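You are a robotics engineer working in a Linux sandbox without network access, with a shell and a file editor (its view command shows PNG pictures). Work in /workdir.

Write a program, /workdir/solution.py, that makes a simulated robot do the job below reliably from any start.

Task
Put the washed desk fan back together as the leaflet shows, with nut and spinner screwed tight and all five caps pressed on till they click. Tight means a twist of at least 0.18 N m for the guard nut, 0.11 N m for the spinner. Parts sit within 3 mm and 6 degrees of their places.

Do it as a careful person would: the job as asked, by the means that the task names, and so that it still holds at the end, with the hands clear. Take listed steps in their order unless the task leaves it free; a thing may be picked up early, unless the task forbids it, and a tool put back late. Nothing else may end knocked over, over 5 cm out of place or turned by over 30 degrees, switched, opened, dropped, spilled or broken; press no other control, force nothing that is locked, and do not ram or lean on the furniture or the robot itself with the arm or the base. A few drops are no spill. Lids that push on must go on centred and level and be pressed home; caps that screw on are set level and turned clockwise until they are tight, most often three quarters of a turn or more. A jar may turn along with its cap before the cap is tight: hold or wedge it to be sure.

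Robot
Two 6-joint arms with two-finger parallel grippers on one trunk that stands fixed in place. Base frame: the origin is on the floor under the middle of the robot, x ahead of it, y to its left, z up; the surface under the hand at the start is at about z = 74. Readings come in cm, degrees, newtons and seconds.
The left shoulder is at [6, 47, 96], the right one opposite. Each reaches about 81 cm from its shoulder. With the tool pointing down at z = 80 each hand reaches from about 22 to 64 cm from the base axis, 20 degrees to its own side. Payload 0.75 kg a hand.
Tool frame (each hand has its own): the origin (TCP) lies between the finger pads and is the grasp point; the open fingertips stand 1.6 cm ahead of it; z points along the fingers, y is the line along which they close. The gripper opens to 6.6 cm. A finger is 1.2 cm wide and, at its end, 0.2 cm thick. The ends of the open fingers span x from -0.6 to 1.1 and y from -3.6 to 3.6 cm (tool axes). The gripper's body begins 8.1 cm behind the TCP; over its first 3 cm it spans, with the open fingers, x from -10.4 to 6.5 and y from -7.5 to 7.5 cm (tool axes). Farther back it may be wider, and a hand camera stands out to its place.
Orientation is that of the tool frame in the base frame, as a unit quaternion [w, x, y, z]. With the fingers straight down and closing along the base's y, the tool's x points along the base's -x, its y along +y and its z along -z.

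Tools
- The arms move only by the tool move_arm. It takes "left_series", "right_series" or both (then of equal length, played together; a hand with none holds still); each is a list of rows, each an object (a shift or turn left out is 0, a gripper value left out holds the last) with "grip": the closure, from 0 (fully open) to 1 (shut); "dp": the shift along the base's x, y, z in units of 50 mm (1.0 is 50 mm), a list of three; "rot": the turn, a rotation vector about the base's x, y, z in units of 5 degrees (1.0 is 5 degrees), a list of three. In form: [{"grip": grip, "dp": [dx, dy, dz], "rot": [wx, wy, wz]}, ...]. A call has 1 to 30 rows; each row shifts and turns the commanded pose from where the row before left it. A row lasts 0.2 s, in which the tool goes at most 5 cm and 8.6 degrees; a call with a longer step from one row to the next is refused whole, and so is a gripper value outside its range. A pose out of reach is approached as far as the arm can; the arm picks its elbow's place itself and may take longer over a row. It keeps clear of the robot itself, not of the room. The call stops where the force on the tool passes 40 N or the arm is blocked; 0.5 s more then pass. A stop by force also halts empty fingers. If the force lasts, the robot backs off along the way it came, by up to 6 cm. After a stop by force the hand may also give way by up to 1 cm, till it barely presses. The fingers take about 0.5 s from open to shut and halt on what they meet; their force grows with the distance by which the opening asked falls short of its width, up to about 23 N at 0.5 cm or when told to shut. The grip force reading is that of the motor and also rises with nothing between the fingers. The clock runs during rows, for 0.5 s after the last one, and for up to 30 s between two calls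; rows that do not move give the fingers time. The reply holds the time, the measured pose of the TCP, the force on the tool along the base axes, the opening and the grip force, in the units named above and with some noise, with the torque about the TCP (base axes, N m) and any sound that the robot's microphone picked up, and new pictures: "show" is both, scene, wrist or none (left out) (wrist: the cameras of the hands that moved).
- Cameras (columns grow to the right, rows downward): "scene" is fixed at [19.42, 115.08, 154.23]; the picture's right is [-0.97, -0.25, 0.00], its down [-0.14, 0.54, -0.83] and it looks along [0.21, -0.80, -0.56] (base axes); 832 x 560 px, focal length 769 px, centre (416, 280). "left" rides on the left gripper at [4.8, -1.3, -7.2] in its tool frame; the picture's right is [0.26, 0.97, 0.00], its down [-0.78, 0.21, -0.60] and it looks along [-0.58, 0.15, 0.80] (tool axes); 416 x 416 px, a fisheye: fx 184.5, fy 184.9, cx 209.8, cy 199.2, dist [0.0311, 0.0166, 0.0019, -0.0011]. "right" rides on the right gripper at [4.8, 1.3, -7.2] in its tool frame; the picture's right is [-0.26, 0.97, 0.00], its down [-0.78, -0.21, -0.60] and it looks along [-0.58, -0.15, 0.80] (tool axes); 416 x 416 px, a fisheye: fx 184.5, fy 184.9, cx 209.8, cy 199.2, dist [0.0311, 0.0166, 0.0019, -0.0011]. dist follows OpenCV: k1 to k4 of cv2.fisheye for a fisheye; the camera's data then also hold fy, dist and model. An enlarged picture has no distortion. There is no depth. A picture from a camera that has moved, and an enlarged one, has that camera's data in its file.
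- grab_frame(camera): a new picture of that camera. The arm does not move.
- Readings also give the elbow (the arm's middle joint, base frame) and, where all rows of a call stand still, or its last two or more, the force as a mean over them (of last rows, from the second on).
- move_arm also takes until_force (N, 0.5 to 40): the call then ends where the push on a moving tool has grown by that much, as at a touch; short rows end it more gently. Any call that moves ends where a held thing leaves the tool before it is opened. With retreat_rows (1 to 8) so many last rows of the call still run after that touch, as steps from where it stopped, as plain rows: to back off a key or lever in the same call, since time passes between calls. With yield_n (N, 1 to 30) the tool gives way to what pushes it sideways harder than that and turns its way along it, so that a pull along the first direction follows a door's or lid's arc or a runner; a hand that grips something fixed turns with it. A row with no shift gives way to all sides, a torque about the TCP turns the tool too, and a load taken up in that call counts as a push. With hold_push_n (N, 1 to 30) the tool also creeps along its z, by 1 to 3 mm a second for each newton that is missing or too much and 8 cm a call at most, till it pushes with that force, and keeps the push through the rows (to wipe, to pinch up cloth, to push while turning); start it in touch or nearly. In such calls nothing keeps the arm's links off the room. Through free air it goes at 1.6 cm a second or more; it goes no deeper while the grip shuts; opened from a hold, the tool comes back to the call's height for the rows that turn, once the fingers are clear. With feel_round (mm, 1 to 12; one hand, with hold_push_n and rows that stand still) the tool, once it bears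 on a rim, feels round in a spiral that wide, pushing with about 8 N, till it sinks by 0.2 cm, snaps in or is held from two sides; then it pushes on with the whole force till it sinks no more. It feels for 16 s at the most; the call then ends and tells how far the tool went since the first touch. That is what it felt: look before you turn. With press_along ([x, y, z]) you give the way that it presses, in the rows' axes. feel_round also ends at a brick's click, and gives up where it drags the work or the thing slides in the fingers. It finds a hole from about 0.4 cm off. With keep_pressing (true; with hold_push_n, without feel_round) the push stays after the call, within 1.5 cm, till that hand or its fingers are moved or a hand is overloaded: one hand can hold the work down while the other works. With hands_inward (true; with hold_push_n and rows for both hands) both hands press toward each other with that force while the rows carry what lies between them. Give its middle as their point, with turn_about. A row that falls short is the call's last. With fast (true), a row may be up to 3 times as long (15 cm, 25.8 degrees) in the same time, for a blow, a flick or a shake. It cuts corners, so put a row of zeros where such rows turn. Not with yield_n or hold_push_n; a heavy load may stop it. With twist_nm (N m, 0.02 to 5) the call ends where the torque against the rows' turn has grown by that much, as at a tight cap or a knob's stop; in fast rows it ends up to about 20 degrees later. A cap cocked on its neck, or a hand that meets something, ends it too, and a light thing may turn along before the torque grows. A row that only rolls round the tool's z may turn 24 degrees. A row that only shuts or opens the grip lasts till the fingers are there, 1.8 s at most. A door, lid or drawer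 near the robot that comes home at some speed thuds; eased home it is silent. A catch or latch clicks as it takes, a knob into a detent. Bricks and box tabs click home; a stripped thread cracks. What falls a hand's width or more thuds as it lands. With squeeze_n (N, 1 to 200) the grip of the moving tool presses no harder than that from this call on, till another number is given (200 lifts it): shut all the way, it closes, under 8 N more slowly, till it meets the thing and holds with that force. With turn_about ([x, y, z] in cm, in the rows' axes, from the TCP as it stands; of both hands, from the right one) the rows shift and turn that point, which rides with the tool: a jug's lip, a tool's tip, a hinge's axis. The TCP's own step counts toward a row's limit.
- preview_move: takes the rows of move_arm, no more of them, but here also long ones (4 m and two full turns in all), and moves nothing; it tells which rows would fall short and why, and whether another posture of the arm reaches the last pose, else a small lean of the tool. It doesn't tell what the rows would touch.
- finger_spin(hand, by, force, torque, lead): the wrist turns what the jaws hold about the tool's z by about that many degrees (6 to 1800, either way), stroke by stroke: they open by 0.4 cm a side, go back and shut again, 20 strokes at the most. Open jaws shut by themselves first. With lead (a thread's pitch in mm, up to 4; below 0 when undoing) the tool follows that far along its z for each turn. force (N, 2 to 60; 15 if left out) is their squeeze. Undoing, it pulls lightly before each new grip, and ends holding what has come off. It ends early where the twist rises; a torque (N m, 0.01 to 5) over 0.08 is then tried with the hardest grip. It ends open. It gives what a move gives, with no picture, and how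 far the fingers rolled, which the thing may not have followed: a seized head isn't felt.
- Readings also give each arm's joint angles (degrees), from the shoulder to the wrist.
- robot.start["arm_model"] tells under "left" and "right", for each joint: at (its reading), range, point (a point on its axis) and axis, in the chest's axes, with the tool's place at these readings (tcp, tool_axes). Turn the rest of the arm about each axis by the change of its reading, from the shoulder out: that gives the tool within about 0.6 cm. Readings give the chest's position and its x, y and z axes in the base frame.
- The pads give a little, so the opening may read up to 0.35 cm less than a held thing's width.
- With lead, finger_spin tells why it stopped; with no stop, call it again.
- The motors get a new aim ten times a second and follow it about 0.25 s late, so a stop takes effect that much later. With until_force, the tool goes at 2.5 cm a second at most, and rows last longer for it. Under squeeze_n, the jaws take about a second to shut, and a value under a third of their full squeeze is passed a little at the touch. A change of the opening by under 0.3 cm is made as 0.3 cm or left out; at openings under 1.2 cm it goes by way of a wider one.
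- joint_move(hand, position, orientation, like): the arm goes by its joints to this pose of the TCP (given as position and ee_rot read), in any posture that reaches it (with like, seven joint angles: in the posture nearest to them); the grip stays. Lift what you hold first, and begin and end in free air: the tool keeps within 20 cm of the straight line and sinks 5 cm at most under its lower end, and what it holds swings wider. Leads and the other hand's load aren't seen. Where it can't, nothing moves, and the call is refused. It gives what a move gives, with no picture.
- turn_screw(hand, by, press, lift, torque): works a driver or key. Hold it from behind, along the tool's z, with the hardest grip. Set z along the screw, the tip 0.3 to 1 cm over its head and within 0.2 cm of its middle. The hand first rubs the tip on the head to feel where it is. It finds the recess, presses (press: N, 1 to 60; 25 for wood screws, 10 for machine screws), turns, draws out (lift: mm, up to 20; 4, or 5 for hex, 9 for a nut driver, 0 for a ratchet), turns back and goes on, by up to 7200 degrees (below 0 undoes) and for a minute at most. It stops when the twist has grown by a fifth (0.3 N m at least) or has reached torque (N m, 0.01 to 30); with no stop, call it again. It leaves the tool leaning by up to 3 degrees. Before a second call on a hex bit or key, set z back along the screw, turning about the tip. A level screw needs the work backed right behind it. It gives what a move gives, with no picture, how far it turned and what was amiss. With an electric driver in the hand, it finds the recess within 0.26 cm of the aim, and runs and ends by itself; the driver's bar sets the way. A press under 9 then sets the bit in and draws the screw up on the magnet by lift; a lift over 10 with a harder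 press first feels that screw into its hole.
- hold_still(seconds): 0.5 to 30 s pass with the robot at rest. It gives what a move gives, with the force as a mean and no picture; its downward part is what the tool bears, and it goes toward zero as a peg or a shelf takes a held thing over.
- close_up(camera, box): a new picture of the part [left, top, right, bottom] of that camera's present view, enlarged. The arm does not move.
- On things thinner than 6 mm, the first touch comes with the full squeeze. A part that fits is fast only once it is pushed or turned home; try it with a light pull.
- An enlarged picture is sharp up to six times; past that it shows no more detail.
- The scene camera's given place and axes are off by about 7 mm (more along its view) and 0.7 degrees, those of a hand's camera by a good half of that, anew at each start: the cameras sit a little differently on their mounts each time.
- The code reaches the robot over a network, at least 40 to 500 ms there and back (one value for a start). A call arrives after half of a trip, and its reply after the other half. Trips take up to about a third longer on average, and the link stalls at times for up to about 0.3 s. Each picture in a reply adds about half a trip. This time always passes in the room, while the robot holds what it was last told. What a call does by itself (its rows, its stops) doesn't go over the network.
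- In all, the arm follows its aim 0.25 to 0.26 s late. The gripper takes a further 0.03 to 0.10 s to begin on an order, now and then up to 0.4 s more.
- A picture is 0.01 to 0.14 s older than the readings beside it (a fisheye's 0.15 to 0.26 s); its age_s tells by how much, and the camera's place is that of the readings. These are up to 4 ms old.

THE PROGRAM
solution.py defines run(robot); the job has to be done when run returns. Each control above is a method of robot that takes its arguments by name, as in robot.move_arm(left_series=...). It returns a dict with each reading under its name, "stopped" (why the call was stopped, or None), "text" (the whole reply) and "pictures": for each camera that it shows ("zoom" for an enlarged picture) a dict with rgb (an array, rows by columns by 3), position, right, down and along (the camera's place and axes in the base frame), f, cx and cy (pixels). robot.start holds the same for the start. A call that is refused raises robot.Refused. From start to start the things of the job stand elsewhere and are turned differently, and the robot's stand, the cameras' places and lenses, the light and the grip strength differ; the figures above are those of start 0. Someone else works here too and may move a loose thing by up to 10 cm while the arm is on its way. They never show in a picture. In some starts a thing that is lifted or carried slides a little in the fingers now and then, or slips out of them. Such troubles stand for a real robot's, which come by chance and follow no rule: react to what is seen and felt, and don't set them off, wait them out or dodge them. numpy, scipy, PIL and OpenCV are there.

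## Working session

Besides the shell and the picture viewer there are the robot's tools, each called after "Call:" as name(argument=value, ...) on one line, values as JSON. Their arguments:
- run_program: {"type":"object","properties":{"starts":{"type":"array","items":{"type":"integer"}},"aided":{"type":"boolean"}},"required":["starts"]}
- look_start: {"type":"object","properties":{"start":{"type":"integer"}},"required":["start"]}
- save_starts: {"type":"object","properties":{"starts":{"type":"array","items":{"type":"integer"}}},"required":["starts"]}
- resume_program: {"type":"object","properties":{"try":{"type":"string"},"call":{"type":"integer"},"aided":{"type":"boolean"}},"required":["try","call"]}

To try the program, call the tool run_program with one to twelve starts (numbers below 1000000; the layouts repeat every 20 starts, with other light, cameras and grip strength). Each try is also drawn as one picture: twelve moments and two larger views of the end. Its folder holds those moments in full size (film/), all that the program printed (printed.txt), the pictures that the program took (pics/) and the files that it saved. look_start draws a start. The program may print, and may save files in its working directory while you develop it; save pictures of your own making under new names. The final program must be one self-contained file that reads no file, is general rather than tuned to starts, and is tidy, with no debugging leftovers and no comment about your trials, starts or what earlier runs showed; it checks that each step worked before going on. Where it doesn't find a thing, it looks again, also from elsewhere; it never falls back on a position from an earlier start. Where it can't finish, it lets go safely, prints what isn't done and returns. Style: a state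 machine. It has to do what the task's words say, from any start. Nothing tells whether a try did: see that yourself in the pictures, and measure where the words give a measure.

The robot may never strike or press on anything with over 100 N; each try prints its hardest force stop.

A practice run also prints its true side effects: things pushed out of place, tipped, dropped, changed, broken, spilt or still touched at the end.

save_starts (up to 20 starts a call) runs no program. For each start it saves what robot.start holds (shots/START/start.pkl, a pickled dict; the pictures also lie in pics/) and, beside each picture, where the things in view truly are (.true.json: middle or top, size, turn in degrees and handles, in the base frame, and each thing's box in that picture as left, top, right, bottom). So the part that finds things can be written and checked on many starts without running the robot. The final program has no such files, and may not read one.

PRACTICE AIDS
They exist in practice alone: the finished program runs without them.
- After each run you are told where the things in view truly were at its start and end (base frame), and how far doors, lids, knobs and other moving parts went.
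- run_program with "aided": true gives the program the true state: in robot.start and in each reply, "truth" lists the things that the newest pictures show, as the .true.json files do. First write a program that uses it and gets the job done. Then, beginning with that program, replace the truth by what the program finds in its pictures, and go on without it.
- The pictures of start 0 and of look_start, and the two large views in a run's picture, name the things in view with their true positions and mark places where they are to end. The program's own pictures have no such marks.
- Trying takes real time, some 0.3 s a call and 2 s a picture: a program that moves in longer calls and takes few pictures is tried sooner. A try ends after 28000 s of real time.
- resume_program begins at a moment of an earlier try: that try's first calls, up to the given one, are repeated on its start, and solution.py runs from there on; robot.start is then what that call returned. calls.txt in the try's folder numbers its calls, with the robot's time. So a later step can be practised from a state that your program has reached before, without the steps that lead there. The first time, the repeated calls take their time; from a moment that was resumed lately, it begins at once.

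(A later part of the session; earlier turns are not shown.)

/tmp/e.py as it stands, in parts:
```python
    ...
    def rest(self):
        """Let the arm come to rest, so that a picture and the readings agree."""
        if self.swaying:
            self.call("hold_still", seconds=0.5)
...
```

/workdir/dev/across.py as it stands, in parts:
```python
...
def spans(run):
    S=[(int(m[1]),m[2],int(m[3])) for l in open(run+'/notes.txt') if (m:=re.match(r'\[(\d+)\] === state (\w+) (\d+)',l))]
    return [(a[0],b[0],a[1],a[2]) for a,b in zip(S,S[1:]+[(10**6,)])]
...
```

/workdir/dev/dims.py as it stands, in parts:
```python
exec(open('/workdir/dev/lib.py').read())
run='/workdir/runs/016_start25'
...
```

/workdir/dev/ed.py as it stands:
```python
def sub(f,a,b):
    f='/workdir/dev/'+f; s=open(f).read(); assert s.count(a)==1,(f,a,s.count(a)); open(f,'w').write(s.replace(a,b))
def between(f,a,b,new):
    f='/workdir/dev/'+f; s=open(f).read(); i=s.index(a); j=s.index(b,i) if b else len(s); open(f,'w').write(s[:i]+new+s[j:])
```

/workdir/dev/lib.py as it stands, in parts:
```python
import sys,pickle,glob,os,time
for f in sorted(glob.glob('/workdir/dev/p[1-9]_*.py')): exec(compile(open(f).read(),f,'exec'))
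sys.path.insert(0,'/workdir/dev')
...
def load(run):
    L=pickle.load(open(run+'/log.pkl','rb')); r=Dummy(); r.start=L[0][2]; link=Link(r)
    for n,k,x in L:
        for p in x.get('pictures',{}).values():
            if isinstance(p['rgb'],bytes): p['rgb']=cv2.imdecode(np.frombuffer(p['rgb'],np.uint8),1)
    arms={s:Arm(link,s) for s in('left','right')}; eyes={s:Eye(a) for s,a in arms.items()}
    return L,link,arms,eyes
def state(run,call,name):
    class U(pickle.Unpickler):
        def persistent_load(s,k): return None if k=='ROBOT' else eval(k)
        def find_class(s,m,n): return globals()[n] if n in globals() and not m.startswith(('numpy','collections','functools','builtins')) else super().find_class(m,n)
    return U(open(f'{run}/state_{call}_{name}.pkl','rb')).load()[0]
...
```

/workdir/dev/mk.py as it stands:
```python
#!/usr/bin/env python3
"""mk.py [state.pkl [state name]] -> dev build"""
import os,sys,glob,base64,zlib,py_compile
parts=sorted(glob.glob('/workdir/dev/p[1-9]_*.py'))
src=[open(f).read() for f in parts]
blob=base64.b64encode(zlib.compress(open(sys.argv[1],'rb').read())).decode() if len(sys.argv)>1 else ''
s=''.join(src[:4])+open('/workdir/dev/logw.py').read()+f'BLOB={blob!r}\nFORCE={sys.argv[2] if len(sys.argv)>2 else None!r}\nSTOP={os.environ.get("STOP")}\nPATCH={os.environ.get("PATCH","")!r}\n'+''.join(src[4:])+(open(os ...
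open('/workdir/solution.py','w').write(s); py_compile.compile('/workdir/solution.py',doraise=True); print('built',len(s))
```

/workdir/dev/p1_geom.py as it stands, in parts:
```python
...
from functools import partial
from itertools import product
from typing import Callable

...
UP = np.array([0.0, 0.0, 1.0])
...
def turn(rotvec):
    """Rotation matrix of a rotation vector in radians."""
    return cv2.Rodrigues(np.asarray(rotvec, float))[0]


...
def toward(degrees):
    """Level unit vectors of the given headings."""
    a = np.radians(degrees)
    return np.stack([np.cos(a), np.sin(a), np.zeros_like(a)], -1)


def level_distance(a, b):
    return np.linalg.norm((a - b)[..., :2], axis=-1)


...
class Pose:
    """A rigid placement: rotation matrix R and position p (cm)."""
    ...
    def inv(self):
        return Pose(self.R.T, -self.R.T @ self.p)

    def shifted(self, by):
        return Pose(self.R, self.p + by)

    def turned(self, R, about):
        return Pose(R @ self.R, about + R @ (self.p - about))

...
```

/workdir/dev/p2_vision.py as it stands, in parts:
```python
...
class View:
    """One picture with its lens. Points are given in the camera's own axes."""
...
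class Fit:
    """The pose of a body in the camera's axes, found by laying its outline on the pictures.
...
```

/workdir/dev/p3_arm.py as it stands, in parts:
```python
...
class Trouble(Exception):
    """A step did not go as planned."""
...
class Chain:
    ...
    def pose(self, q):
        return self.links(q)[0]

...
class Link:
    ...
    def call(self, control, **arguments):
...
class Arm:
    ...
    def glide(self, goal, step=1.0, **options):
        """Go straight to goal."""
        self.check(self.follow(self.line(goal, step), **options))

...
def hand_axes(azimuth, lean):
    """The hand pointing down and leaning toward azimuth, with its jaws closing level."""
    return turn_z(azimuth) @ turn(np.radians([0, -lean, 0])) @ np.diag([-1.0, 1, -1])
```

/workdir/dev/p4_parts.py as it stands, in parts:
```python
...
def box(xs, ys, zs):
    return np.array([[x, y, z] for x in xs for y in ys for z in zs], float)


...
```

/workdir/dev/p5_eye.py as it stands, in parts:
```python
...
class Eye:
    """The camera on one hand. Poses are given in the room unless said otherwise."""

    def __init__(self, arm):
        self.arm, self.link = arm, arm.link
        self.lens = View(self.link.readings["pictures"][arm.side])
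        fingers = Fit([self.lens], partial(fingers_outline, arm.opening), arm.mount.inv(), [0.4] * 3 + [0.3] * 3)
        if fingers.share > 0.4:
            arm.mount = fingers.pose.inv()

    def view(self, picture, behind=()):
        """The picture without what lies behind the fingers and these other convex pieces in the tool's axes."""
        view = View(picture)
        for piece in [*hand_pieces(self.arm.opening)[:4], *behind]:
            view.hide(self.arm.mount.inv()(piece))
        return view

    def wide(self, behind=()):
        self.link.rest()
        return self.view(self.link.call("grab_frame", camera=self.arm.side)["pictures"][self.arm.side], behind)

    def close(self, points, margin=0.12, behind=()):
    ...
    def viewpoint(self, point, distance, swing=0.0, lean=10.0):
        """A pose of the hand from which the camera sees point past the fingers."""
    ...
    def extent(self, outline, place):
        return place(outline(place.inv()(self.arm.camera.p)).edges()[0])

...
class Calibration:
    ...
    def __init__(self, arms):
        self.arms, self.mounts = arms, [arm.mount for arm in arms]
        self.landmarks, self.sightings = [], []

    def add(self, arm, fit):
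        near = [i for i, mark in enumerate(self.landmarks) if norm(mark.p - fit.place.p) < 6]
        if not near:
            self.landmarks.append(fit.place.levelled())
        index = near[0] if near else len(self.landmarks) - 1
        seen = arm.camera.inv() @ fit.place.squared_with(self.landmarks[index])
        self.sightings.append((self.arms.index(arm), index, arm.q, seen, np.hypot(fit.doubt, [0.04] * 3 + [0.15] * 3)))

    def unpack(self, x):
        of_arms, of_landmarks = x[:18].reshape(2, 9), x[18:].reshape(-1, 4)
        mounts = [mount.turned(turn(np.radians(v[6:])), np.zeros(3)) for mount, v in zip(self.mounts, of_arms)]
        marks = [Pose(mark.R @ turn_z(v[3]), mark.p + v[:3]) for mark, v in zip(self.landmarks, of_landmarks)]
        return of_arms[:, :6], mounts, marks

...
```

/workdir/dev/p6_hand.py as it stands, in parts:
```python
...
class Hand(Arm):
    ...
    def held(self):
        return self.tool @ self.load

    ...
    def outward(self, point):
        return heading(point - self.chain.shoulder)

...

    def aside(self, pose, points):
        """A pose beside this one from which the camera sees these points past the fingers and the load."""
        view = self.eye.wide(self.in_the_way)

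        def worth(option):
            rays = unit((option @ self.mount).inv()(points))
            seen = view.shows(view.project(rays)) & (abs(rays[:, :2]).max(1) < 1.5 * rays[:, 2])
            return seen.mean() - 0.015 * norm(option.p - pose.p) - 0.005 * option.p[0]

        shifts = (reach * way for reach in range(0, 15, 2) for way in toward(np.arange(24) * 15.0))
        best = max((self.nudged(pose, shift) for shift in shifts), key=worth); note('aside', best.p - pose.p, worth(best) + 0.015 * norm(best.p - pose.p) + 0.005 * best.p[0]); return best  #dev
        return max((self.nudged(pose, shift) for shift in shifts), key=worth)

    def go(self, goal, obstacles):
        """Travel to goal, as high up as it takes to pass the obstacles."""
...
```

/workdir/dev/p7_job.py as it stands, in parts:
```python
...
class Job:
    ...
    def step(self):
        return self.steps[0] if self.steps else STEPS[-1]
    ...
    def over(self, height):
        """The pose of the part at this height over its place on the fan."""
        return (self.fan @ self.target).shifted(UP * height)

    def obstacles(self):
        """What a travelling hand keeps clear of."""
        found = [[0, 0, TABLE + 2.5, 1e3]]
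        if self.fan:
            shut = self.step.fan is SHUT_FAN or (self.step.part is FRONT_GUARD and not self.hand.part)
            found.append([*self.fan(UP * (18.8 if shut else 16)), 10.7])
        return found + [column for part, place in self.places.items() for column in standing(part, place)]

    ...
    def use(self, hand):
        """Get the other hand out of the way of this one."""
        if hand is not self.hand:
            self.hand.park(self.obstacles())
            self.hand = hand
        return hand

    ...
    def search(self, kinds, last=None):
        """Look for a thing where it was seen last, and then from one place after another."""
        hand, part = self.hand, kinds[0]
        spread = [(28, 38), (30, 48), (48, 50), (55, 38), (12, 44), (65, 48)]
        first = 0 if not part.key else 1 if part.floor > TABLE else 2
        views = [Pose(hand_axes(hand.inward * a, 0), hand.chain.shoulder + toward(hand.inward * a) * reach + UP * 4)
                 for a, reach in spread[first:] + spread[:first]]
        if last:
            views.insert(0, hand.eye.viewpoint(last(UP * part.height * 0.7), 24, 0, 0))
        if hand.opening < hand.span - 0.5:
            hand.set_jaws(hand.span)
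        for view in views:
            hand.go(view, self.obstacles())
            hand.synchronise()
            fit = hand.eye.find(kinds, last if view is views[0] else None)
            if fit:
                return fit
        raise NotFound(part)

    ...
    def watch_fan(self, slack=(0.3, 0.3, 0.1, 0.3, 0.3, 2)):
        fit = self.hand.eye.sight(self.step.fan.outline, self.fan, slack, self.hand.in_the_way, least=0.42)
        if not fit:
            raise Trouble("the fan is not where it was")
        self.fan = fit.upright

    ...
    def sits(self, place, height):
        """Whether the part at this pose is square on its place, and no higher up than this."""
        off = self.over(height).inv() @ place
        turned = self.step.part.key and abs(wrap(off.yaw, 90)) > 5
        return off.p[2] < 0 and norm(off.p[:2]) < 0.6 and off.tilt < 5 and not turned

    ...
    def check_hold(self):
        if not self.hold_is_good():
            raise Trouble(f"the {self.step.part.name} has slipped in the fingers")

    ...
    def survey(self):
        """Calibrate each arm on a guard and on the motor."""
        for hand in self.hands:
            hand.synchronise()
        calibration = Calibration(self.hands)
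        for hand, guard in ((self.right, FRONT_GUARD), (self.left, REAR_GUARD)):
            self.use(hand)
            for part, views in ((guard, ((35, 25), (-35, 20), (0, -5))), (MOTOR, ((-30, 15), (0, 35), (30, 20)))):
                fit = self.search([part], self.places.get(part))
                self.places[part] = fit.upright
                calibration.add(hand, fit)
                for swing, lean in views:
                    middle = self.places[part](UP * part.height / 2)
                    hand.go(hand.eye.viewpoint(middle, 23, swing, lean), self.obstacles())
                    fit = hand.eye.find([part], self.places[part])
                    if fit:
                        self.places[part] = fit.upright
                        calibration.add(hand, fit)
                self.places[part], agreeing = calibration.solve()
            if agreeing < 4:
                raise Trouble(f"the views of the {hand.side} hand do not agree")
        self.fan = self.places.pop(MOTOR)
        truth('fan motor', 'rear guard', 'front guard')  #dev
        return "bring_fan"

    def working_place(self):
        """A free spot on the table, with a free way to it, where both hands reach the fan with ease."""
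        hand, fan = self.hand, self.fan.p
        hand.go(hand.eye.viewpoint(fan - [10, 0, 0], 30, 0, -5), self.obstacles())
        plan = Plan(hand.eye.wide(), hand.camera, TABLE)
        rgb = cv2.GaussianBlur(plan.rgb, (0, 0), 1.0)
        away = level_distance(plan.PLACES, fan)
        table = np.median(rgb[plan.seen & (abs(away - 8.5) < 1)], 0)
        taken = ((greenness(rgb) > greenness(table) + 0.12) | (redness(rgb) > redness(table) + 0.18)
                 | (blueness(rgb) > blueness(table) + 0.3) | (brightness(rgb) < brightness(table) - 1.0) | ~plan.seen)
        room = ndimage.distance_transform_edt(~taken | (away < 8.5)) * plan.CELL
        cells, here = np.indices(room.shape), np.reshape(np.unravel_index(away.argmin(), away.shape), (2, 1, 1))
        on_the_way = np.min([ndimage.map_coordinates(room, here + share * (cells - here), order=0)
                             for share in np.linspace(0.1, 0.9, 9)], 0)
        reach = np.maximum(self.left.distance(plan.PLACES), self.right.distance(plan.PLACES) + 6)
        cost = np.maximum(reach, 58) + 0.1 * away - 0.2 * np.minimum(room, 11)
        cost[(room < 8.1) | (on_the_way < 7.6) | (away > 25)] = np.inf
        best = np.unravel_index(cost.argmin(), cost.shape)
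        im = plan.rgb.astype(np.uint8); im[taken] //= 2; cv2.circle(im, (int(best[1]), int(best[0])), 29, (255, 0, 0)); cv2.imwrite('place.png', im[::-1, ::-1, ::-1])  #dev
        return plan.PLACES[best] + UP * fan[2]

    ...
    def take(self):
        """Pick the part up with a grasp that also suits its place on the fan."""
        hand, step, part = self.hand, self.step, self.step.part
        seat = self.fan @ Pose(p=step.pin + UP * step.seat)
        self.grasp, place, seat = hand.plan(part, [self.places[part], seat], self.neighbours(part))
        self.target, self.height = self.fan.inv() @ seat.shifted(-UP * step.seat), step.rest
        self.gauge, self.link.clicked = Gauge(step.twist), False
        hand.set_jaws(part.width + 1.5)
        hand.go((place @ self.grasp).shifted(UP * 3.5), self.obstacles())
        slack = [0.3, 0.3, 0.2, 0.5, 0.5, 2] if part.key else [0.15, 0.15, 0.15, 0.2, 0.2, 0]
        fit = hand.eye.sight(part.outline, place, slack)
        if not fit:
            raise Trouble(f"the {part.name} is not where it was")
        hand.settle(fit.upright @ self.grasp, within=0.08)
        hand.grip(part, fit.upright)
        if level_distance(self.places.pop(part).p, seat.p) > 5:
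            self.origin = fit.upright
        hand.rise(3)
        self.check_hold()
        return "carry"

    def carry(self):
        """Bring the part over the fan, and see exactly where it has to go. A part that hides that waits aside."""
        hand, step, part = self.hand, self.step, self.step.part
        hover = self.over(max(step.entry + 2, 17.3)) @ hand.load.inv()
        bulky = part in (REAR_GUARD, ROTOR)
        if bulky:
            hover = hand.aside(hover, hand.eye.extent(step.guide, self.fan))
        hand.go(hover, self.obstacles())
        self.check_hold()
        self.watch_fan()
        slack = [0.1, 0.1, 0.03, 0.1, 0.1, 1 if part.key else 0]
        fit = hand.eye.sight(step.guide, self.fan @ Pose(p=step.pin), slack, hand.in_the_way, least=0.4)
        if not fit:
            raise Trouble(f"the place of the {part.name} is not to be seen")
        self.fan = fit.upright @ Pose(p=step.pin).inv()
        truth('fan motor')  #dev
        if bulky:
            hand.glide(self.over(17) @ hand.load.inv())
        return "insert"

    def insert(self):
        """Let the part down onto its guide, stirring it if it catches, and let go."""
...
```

```bash
cd /workdir && cat > dev/tw.py <<'E'
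import sys,re
wrap=lambda a:(a+180)%360-180
for run in sys.argv[1:]:
    S={};st=None;tw=[];ex=[]
    for l in open(run+'/notes.txt'):
        t=l.split()
        if '=== state' in l: st=(t[3],t[4])
        if st[0]!='screw': continue
        if t[1]=='twist': tw.append(float(t[3])); ex.append(float(t[5]))
        if t[1]=='stroke': S.setdefault(st[1],[]).append(dict(h=float(t[3]),tw=tw,ex=max(ex),y=[])); tw=[];ex=[]
        if t[1]=='truth' and st[1] in S and len(S[st[1]][-1]['y'])<2: S[st[1]][-1]['y'].append(float(re.search(r'\d\] (\S+) \S+ \[\d+\.\d, \d+\.\d\]$',l.strip())[1]))
    for k,s in S.items():
        o=[];free=0;tot=0
        for a,b in zip(s,s[1:]):
            if len(a['y'])<2 or len(b['y'])<2: continue
            df=wrap(b['y'][0]-a['y'][0]); rel=wrap(b['y'][1]-a['y'][1]-df+90)-90; tot+=rel
            o.append(f"h{b['h']} {b['tw']} rel{rel:.0f} fan{df:.0f}")
        print(run[-2:],k,len(s),'maxex',max(x['ex'] for x in s[:-2]),'tot',round(tot),' | '.join(o[-2:]))
E
python3 dev/tw.py runs/024_start{60,64,67,68,69,70,72,74,75,77,79}
```

```text
60 1 26 maxex 0.0 tot -2104 h10.37 [0.35, 0.43] rel-11 fan-74 | h10.37 [0.03] rel-1 fan-44
60 3 25 maxex 0.0 tot -2082 h14.97 [-0.08, 0.01] rel-89 fan0 | h14.98 [0.12] rel-3 fan-27
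64 1 13 maxex 0.0 tot -2005 h10.47 [0.0, -0.01, -0.02, 0.02] rel-170 fan0 | h10.42 [-0.03, -0.07, 0.19, 0.44] rel-135 fan-31
64 3 15 maxex 0.0 tot -2011 h15.01 [-0.08, 0.03, 0.02] rel-149 fan-1 | h14.94 [0.06, 0.36] rel-60 fan-27
67 1 13 maxex 0.0 tot -2021 h10.45 [0.0, -0.03, -0.06, -0.01] rel-172 fan0 | h10.41 [-0.05, -0.07, -0.03, 0.48] rel-153 fan-5
67 3 13 maxex 0.0 tot -1992 h15.05 [0.02, -0.03, -0.02, -0.01] rel-171 fan0 | h14.93 [-0.03, -0.04, 0.22, 0.35] rel-124 fan-18
68 1 17 maxex 0.0 tot -2062 h10.42 [0.03, 0.04, -0.02] rel-130 fan-1 | h10.39 [0.06, 0.13, 0.3] rel-94 fan-32
68 3 17 maxex 0.0 tot -2030 h15.0 [-0.03, -0.1, -0.02] rel-131 fan0 | h14.96 [-0.0, 0.22, 0.43] rel-60 fan-31
69 1 18 maxex 0.0 tot -2046 h10.37 [-0.13, 0.19, 0.16] rel-93 fan-25 | h10.33 [0.45] rel-2 fan-30
69 3 17 maxex 0.0 tot -2029 h14.93 [-0.17, -0.01, 0.03] rel-129 fan0 | h14.9 [-0.06, 0.23, 0.24] rel-79 fan-6
70 1 25 maxex 0.0 tot -2086 h10.4 [-0.06, 0.12] rel-88 fan-1 | h10.37 [0.26, 0.34] rel-12 fan-75
72 1 15 maxex 0.0 tot -2037 h10.45 [-0.02, -0.02, -0.04] rel-150 fan-1 | h10.36 [0.04, 0.4] rel-78 fan-19
72 3 17 maxex 0.0 tot -2032 h14.97 [0.02, -0.05, -0.11] rel-132 fan0 | h14.93 [-0.11, 0.25, 0.17] rel-72 fan-36
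74 1 13 maxex 0.0 tot -2009 h10.48 [-0.03, -0.02, -0.0, 0.02] rel-169 fan-1 | h10.4 [0.06, 0.02, 0.1, 0.62] rel-145 fan-15
74 3 13 maxex 0.0 tot -1992 h15.05 [-0.02, 0.04, 0.04, -0.02] rel-171 fan0 | h14.98 [-0.05, -0.04, 0.43] rel-122 fan-1
75 1 17 maxex 0.0 tot -2045 h10.45 [-0.11, 0.1, 0.03] rel-130 fan0 | h10.38 [-0.12, 0.36, 0.38] rel-85 fan-34
75 3 17 maxex 0.0 tot -2028 h14.92 [-0.01, -0.0, 0.12] rel-127 fan-1 | h14.88 [0.03, 0.26] rel-65 fan-12
77 1 13 maxex 0.0 tot -2005 h10.43 [-0.06, 0.02, 0.0, -0.03] rel-168 fan-1 | h10.35 [-0.09, -0.07, 0.1, 0.42] rel-143 fan-26
77 3 13 maxex 0.0 tot -1993 h14.99 [-0.03, -0.0, 0.03, 0.0] rel-170 fan0 | h14.95 [0.0, -0.07, 0.16, 0.49] rel-131 fan-15
79 1 16 maxex 0.0 tot -2040 h10.4 [-0.09, 0.07, 0.17] rel-96 fan-52 | h10.37 [0.35] rel-2 fan-45
79 3 17 maxex 0.0 tot -2045 h14.96 [-0.11, -0.04, -0.12] rel-131 fan0 | h14.93 [-0.12, 0.24] rel-77 fan0
```

```bash
cd /workdir/dev && cat > /tmp/e3.py <<'E'
import sys; sys.path.insert(0,'/workdir/dev')
from ed import *
between('p5_eye.py','''    """The camera on one hand.''','''    def view(self''','''    """The camera on one hand; seat is its pose there. Other poses are given in the room."""

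    def __init__(self, arm):
        self.arm, self.link, self.seat = arm, arm.link, arm.mount
        self.lens = View(self.link.readings["pictures"][arm.side])

    def picture(self):
        self.link.rest()
        return self.link.call("grab_frame", camera=self.arm.side)["pictures"][self.arm.side]

    def find_seat(self):
        """See by the fingers in its picture where the camera truly sits."""
        views, outline = [View(self.picture())], partial(fingers_outline, self.arm.opening)
        guesses = [self.seat.shifted(by).inv() for by in box(*[(-0.7, 0, 0.7)] * 3)]
        fit = max((Fit(views, outline, guess, [0.3] * 6) for guess in guesses), key=lambda one: one.share)
        note('seat', fit.share, fit.pose.inv().p - self.seat.p)  #dev
        if fit.share < 0.82:
            raise Trouble(f"the {self.arm.side} camera does not make out the fingers")
        self.arm.mount = self.seat = fit.pose.inv()

''')
sub('p5_eye.py','''        self.link.rest()
        return self.view(self.link.call("grab_frame", camera=self.arm.side)["pictures"][self.arm.side], behind)
''','''        return self.view(self.picture(), behind)
''')
sub('p5_eye.py','''        self.arms, self.mounts = arms, [arm.mount for arm in arms]
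        self.landmarks, self.sightings = [], []
''','''        self.arms, self.landmarks, self.sightings = arms, [], []
''')
sub('p5_eye.py','''[mount.turned(turn(np.radians(v[6:])), np.zeros(3)) for mount, v in zip(self.mounts, of_arms)]''','''[Pose(turn(np.radians(v[6:]))) @ arm.eye.seat for arm, v in zip(self.arms, of_arms)]''')
sub('p1_geom.py','from itertools import product\n','')
J='p7_job.py'
sub(J,'''            self.use(hand)
            for part, views in''','''            self.use(hand).eye.find_seat()
            for part, views in''')
sub(J,'''        hand.go(hand.eye.viewpoint(fan - [10, 0, 0], 30, 0, -5), self.obstacles())
''','''        hand.go(Pose(hand_axes(0, 0), hand.lookout(hand.outward(fan - [8, 0, 0]), 46).p), self.obstacles())
''')
sub(J,'''        views = [Pose(hand_axes(hand.inward * a, 0), hand.chain.shoulder + toward(hand.inward * a) * reach + UP * 4)
                 for a, reach in spread[first:] + spread[:first]]
''','''        views = [hand.lookout(hand.inward * azimuth, reach) for azimuth, reach in spread[first:] + spread[:first]]
''')
sub('p6_hand.py','''    def aside(self''','''    def lookout(self, azimuth, reach):
        """A pose high over the table, this far from the shoulder."""
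        return Pose(hand_axes(azimuth, 0), self.chain.shoulder + toward(azimuth) * reach + UP * 4)

    def aside(self''')
sub('p6_hand.py','''"""A pose beside this one from which''','''"""This pose or one beside it, from which''')
between(J,'''        hover = self.over(max(step.entry + 2''','''        self.check_hold()
        self.watch_fan()''','''        hover, pin = max(step.entry + 2, 17.3), Pose(p=step.pin)
        hand.go(hand.aside(self.over(hover) @ hand.load.inv(), hand.eye.extent(step.guide, self.fan @ pin)), self.obstacles())
''')
sub(J,'self.fan @ Pose(p=step.pin), slack','self.fan @ pin, slack')
sub(J,'fit.upright @ Pose(p=step.pin).inv()','fit.upright @ pin.inv()')
sub(J,'''        if bulky:
            hand.glide(self.over(17) @ hand.load.inv())''','''        if level_distance(hand.held.p, fit.place.p) > 1:
            hand.glide(self.over(hover - 0.3) @ hand.load.inv())''')
E
python3 /tmp/e3.py; python3 - <<'E'
exec(open('/workdir/dev/lib.py').read())
for run in sorted(glob.glob('/workdir/runs/024_*')):
    start=pickle.load(open(run+'/start.pkl','rb')); out=[]
    def note(*a): out.append(f'{d}:{a[1][0]:.0f},{a[1][1]:.0f} {a[2]:.2f}')
    done=set()
    for a,b,s,d in spans(run):
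        if s!='carry' or d in (0,2): continue
        job=state(run,a,'carry'); h=job.hand
        if (d,job.step) in done: continue
        done.add((d,job.step))
        h.eye.wide=lambda b: h.eye.view(start['pictures'][h.side],b)
        hover=job.over(max(job.step.entry + 2, 17.3)) @ h.load.inv()
        h.aside(hover,h.eye.extent(job.step.guide,job.fan@Pose(p=job.step.pin)))
    print(run[-2:],' | '.join(out))
E
```

```text
60 1:-2,-3 1.00 | 3:0,0 1.00 | 4:-4,-4 0.73 | 5:0,0 1.00 | 6:0,0 1.00 | 6:0,0 1.00 | 7:0,0 1.00 | 7:0,0 1.00 | 8:0,0 1.00 | 8:0,0 1.00 | 9:0,0 1.00
64 1:1,-3 1.00 | 3:0,0 1.00 | 4:-4,-4 0.72 | 5:0,0 1.00 | 6:0,0 1.00 | 7:0,0 1.00 | 7:0,0 1.00 | 8:0,0 1.00 | 9:1,1 1.00
67 1:-1,-4 1.00 | 3:0,0 1.00 | 4:-3,-3 0.74 | 5:0,0 1.00 | 6:0,0 1.00 | 6:0,0 1.00 | 7:0,0 1.00 | 7:0,0 1.00 | 8:0,0 1.00 | 9:0,1 1.00
68 1:-3,-3 1.00 | 3:-2,2 1.00 | 4:-1,-1 0.71 | 5:0,0 1.00 | 6:0,0 1.00 | 7:-0,1 1.00 | 7:0,0 1.00 | 8:0,0 1.00 | 9:-4,2 1.00
69 1:-3,-2 1.00 | 3:-0,2 1.00 | 4:-2,-1 0.66 | 5:0,0 1.00 | 6:0,0 1.00 | 7:0,0 1.00 | 8:0,0 1.00 | 9:-4,3 1.00
70 1:-3,-2 1.00
72 1:-4,-2 1.00 | 3:-1,2 1.00 | 4:-2,-1 0.69 | 5:0,0 1.00 | 6:0,0 1.00 | 7:0,0 1.00 | 8:0,0 1.00 | 9:-3,3 1.00
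74 1:-1,-4 1.00 | 3:0,0 1.00 | 4:-2,-3 0.81 | 5:0,0 1.00 | 6:0,0 1.00 | 6:0,0 1.00 | 7:0,0 1.00 | 7:0,0 1.00 | 8:0,0 1.00 | 9:-0,1 1.00
75 1:-4,-3 1.00 | 3:-1,2 1.00 | 4:-1,-1 0.69 | 5:-2,1 1.00 | 6:0,0 1.00 | 7:0,0 1.00 | 8:0,0 1.00 | 9:-2,3 1.00
76 1:-3,-4 1.00
77 1:-2,-2 1.00 | 3:1,2 1.00 | 4:-2,-1 0.68 | 5:0,0 1.00 | 6:0,0 1.00 | 7:0,0 0.99 | 8:0,0 1.00 | 9:0,4 1.00
79 1:-3,-2 1.00 | 3:-0,2 1.00 | 4:-1,-2 0.71 | 5:0,0 1.00 | 6:0,0 1.00 | 7:0,0 1.00 | 8:0,0 1.00 | 9:-5,3 1.00
```

```bash
cd /workdir/dev && ./mk.py
```

```text
built 84192
```

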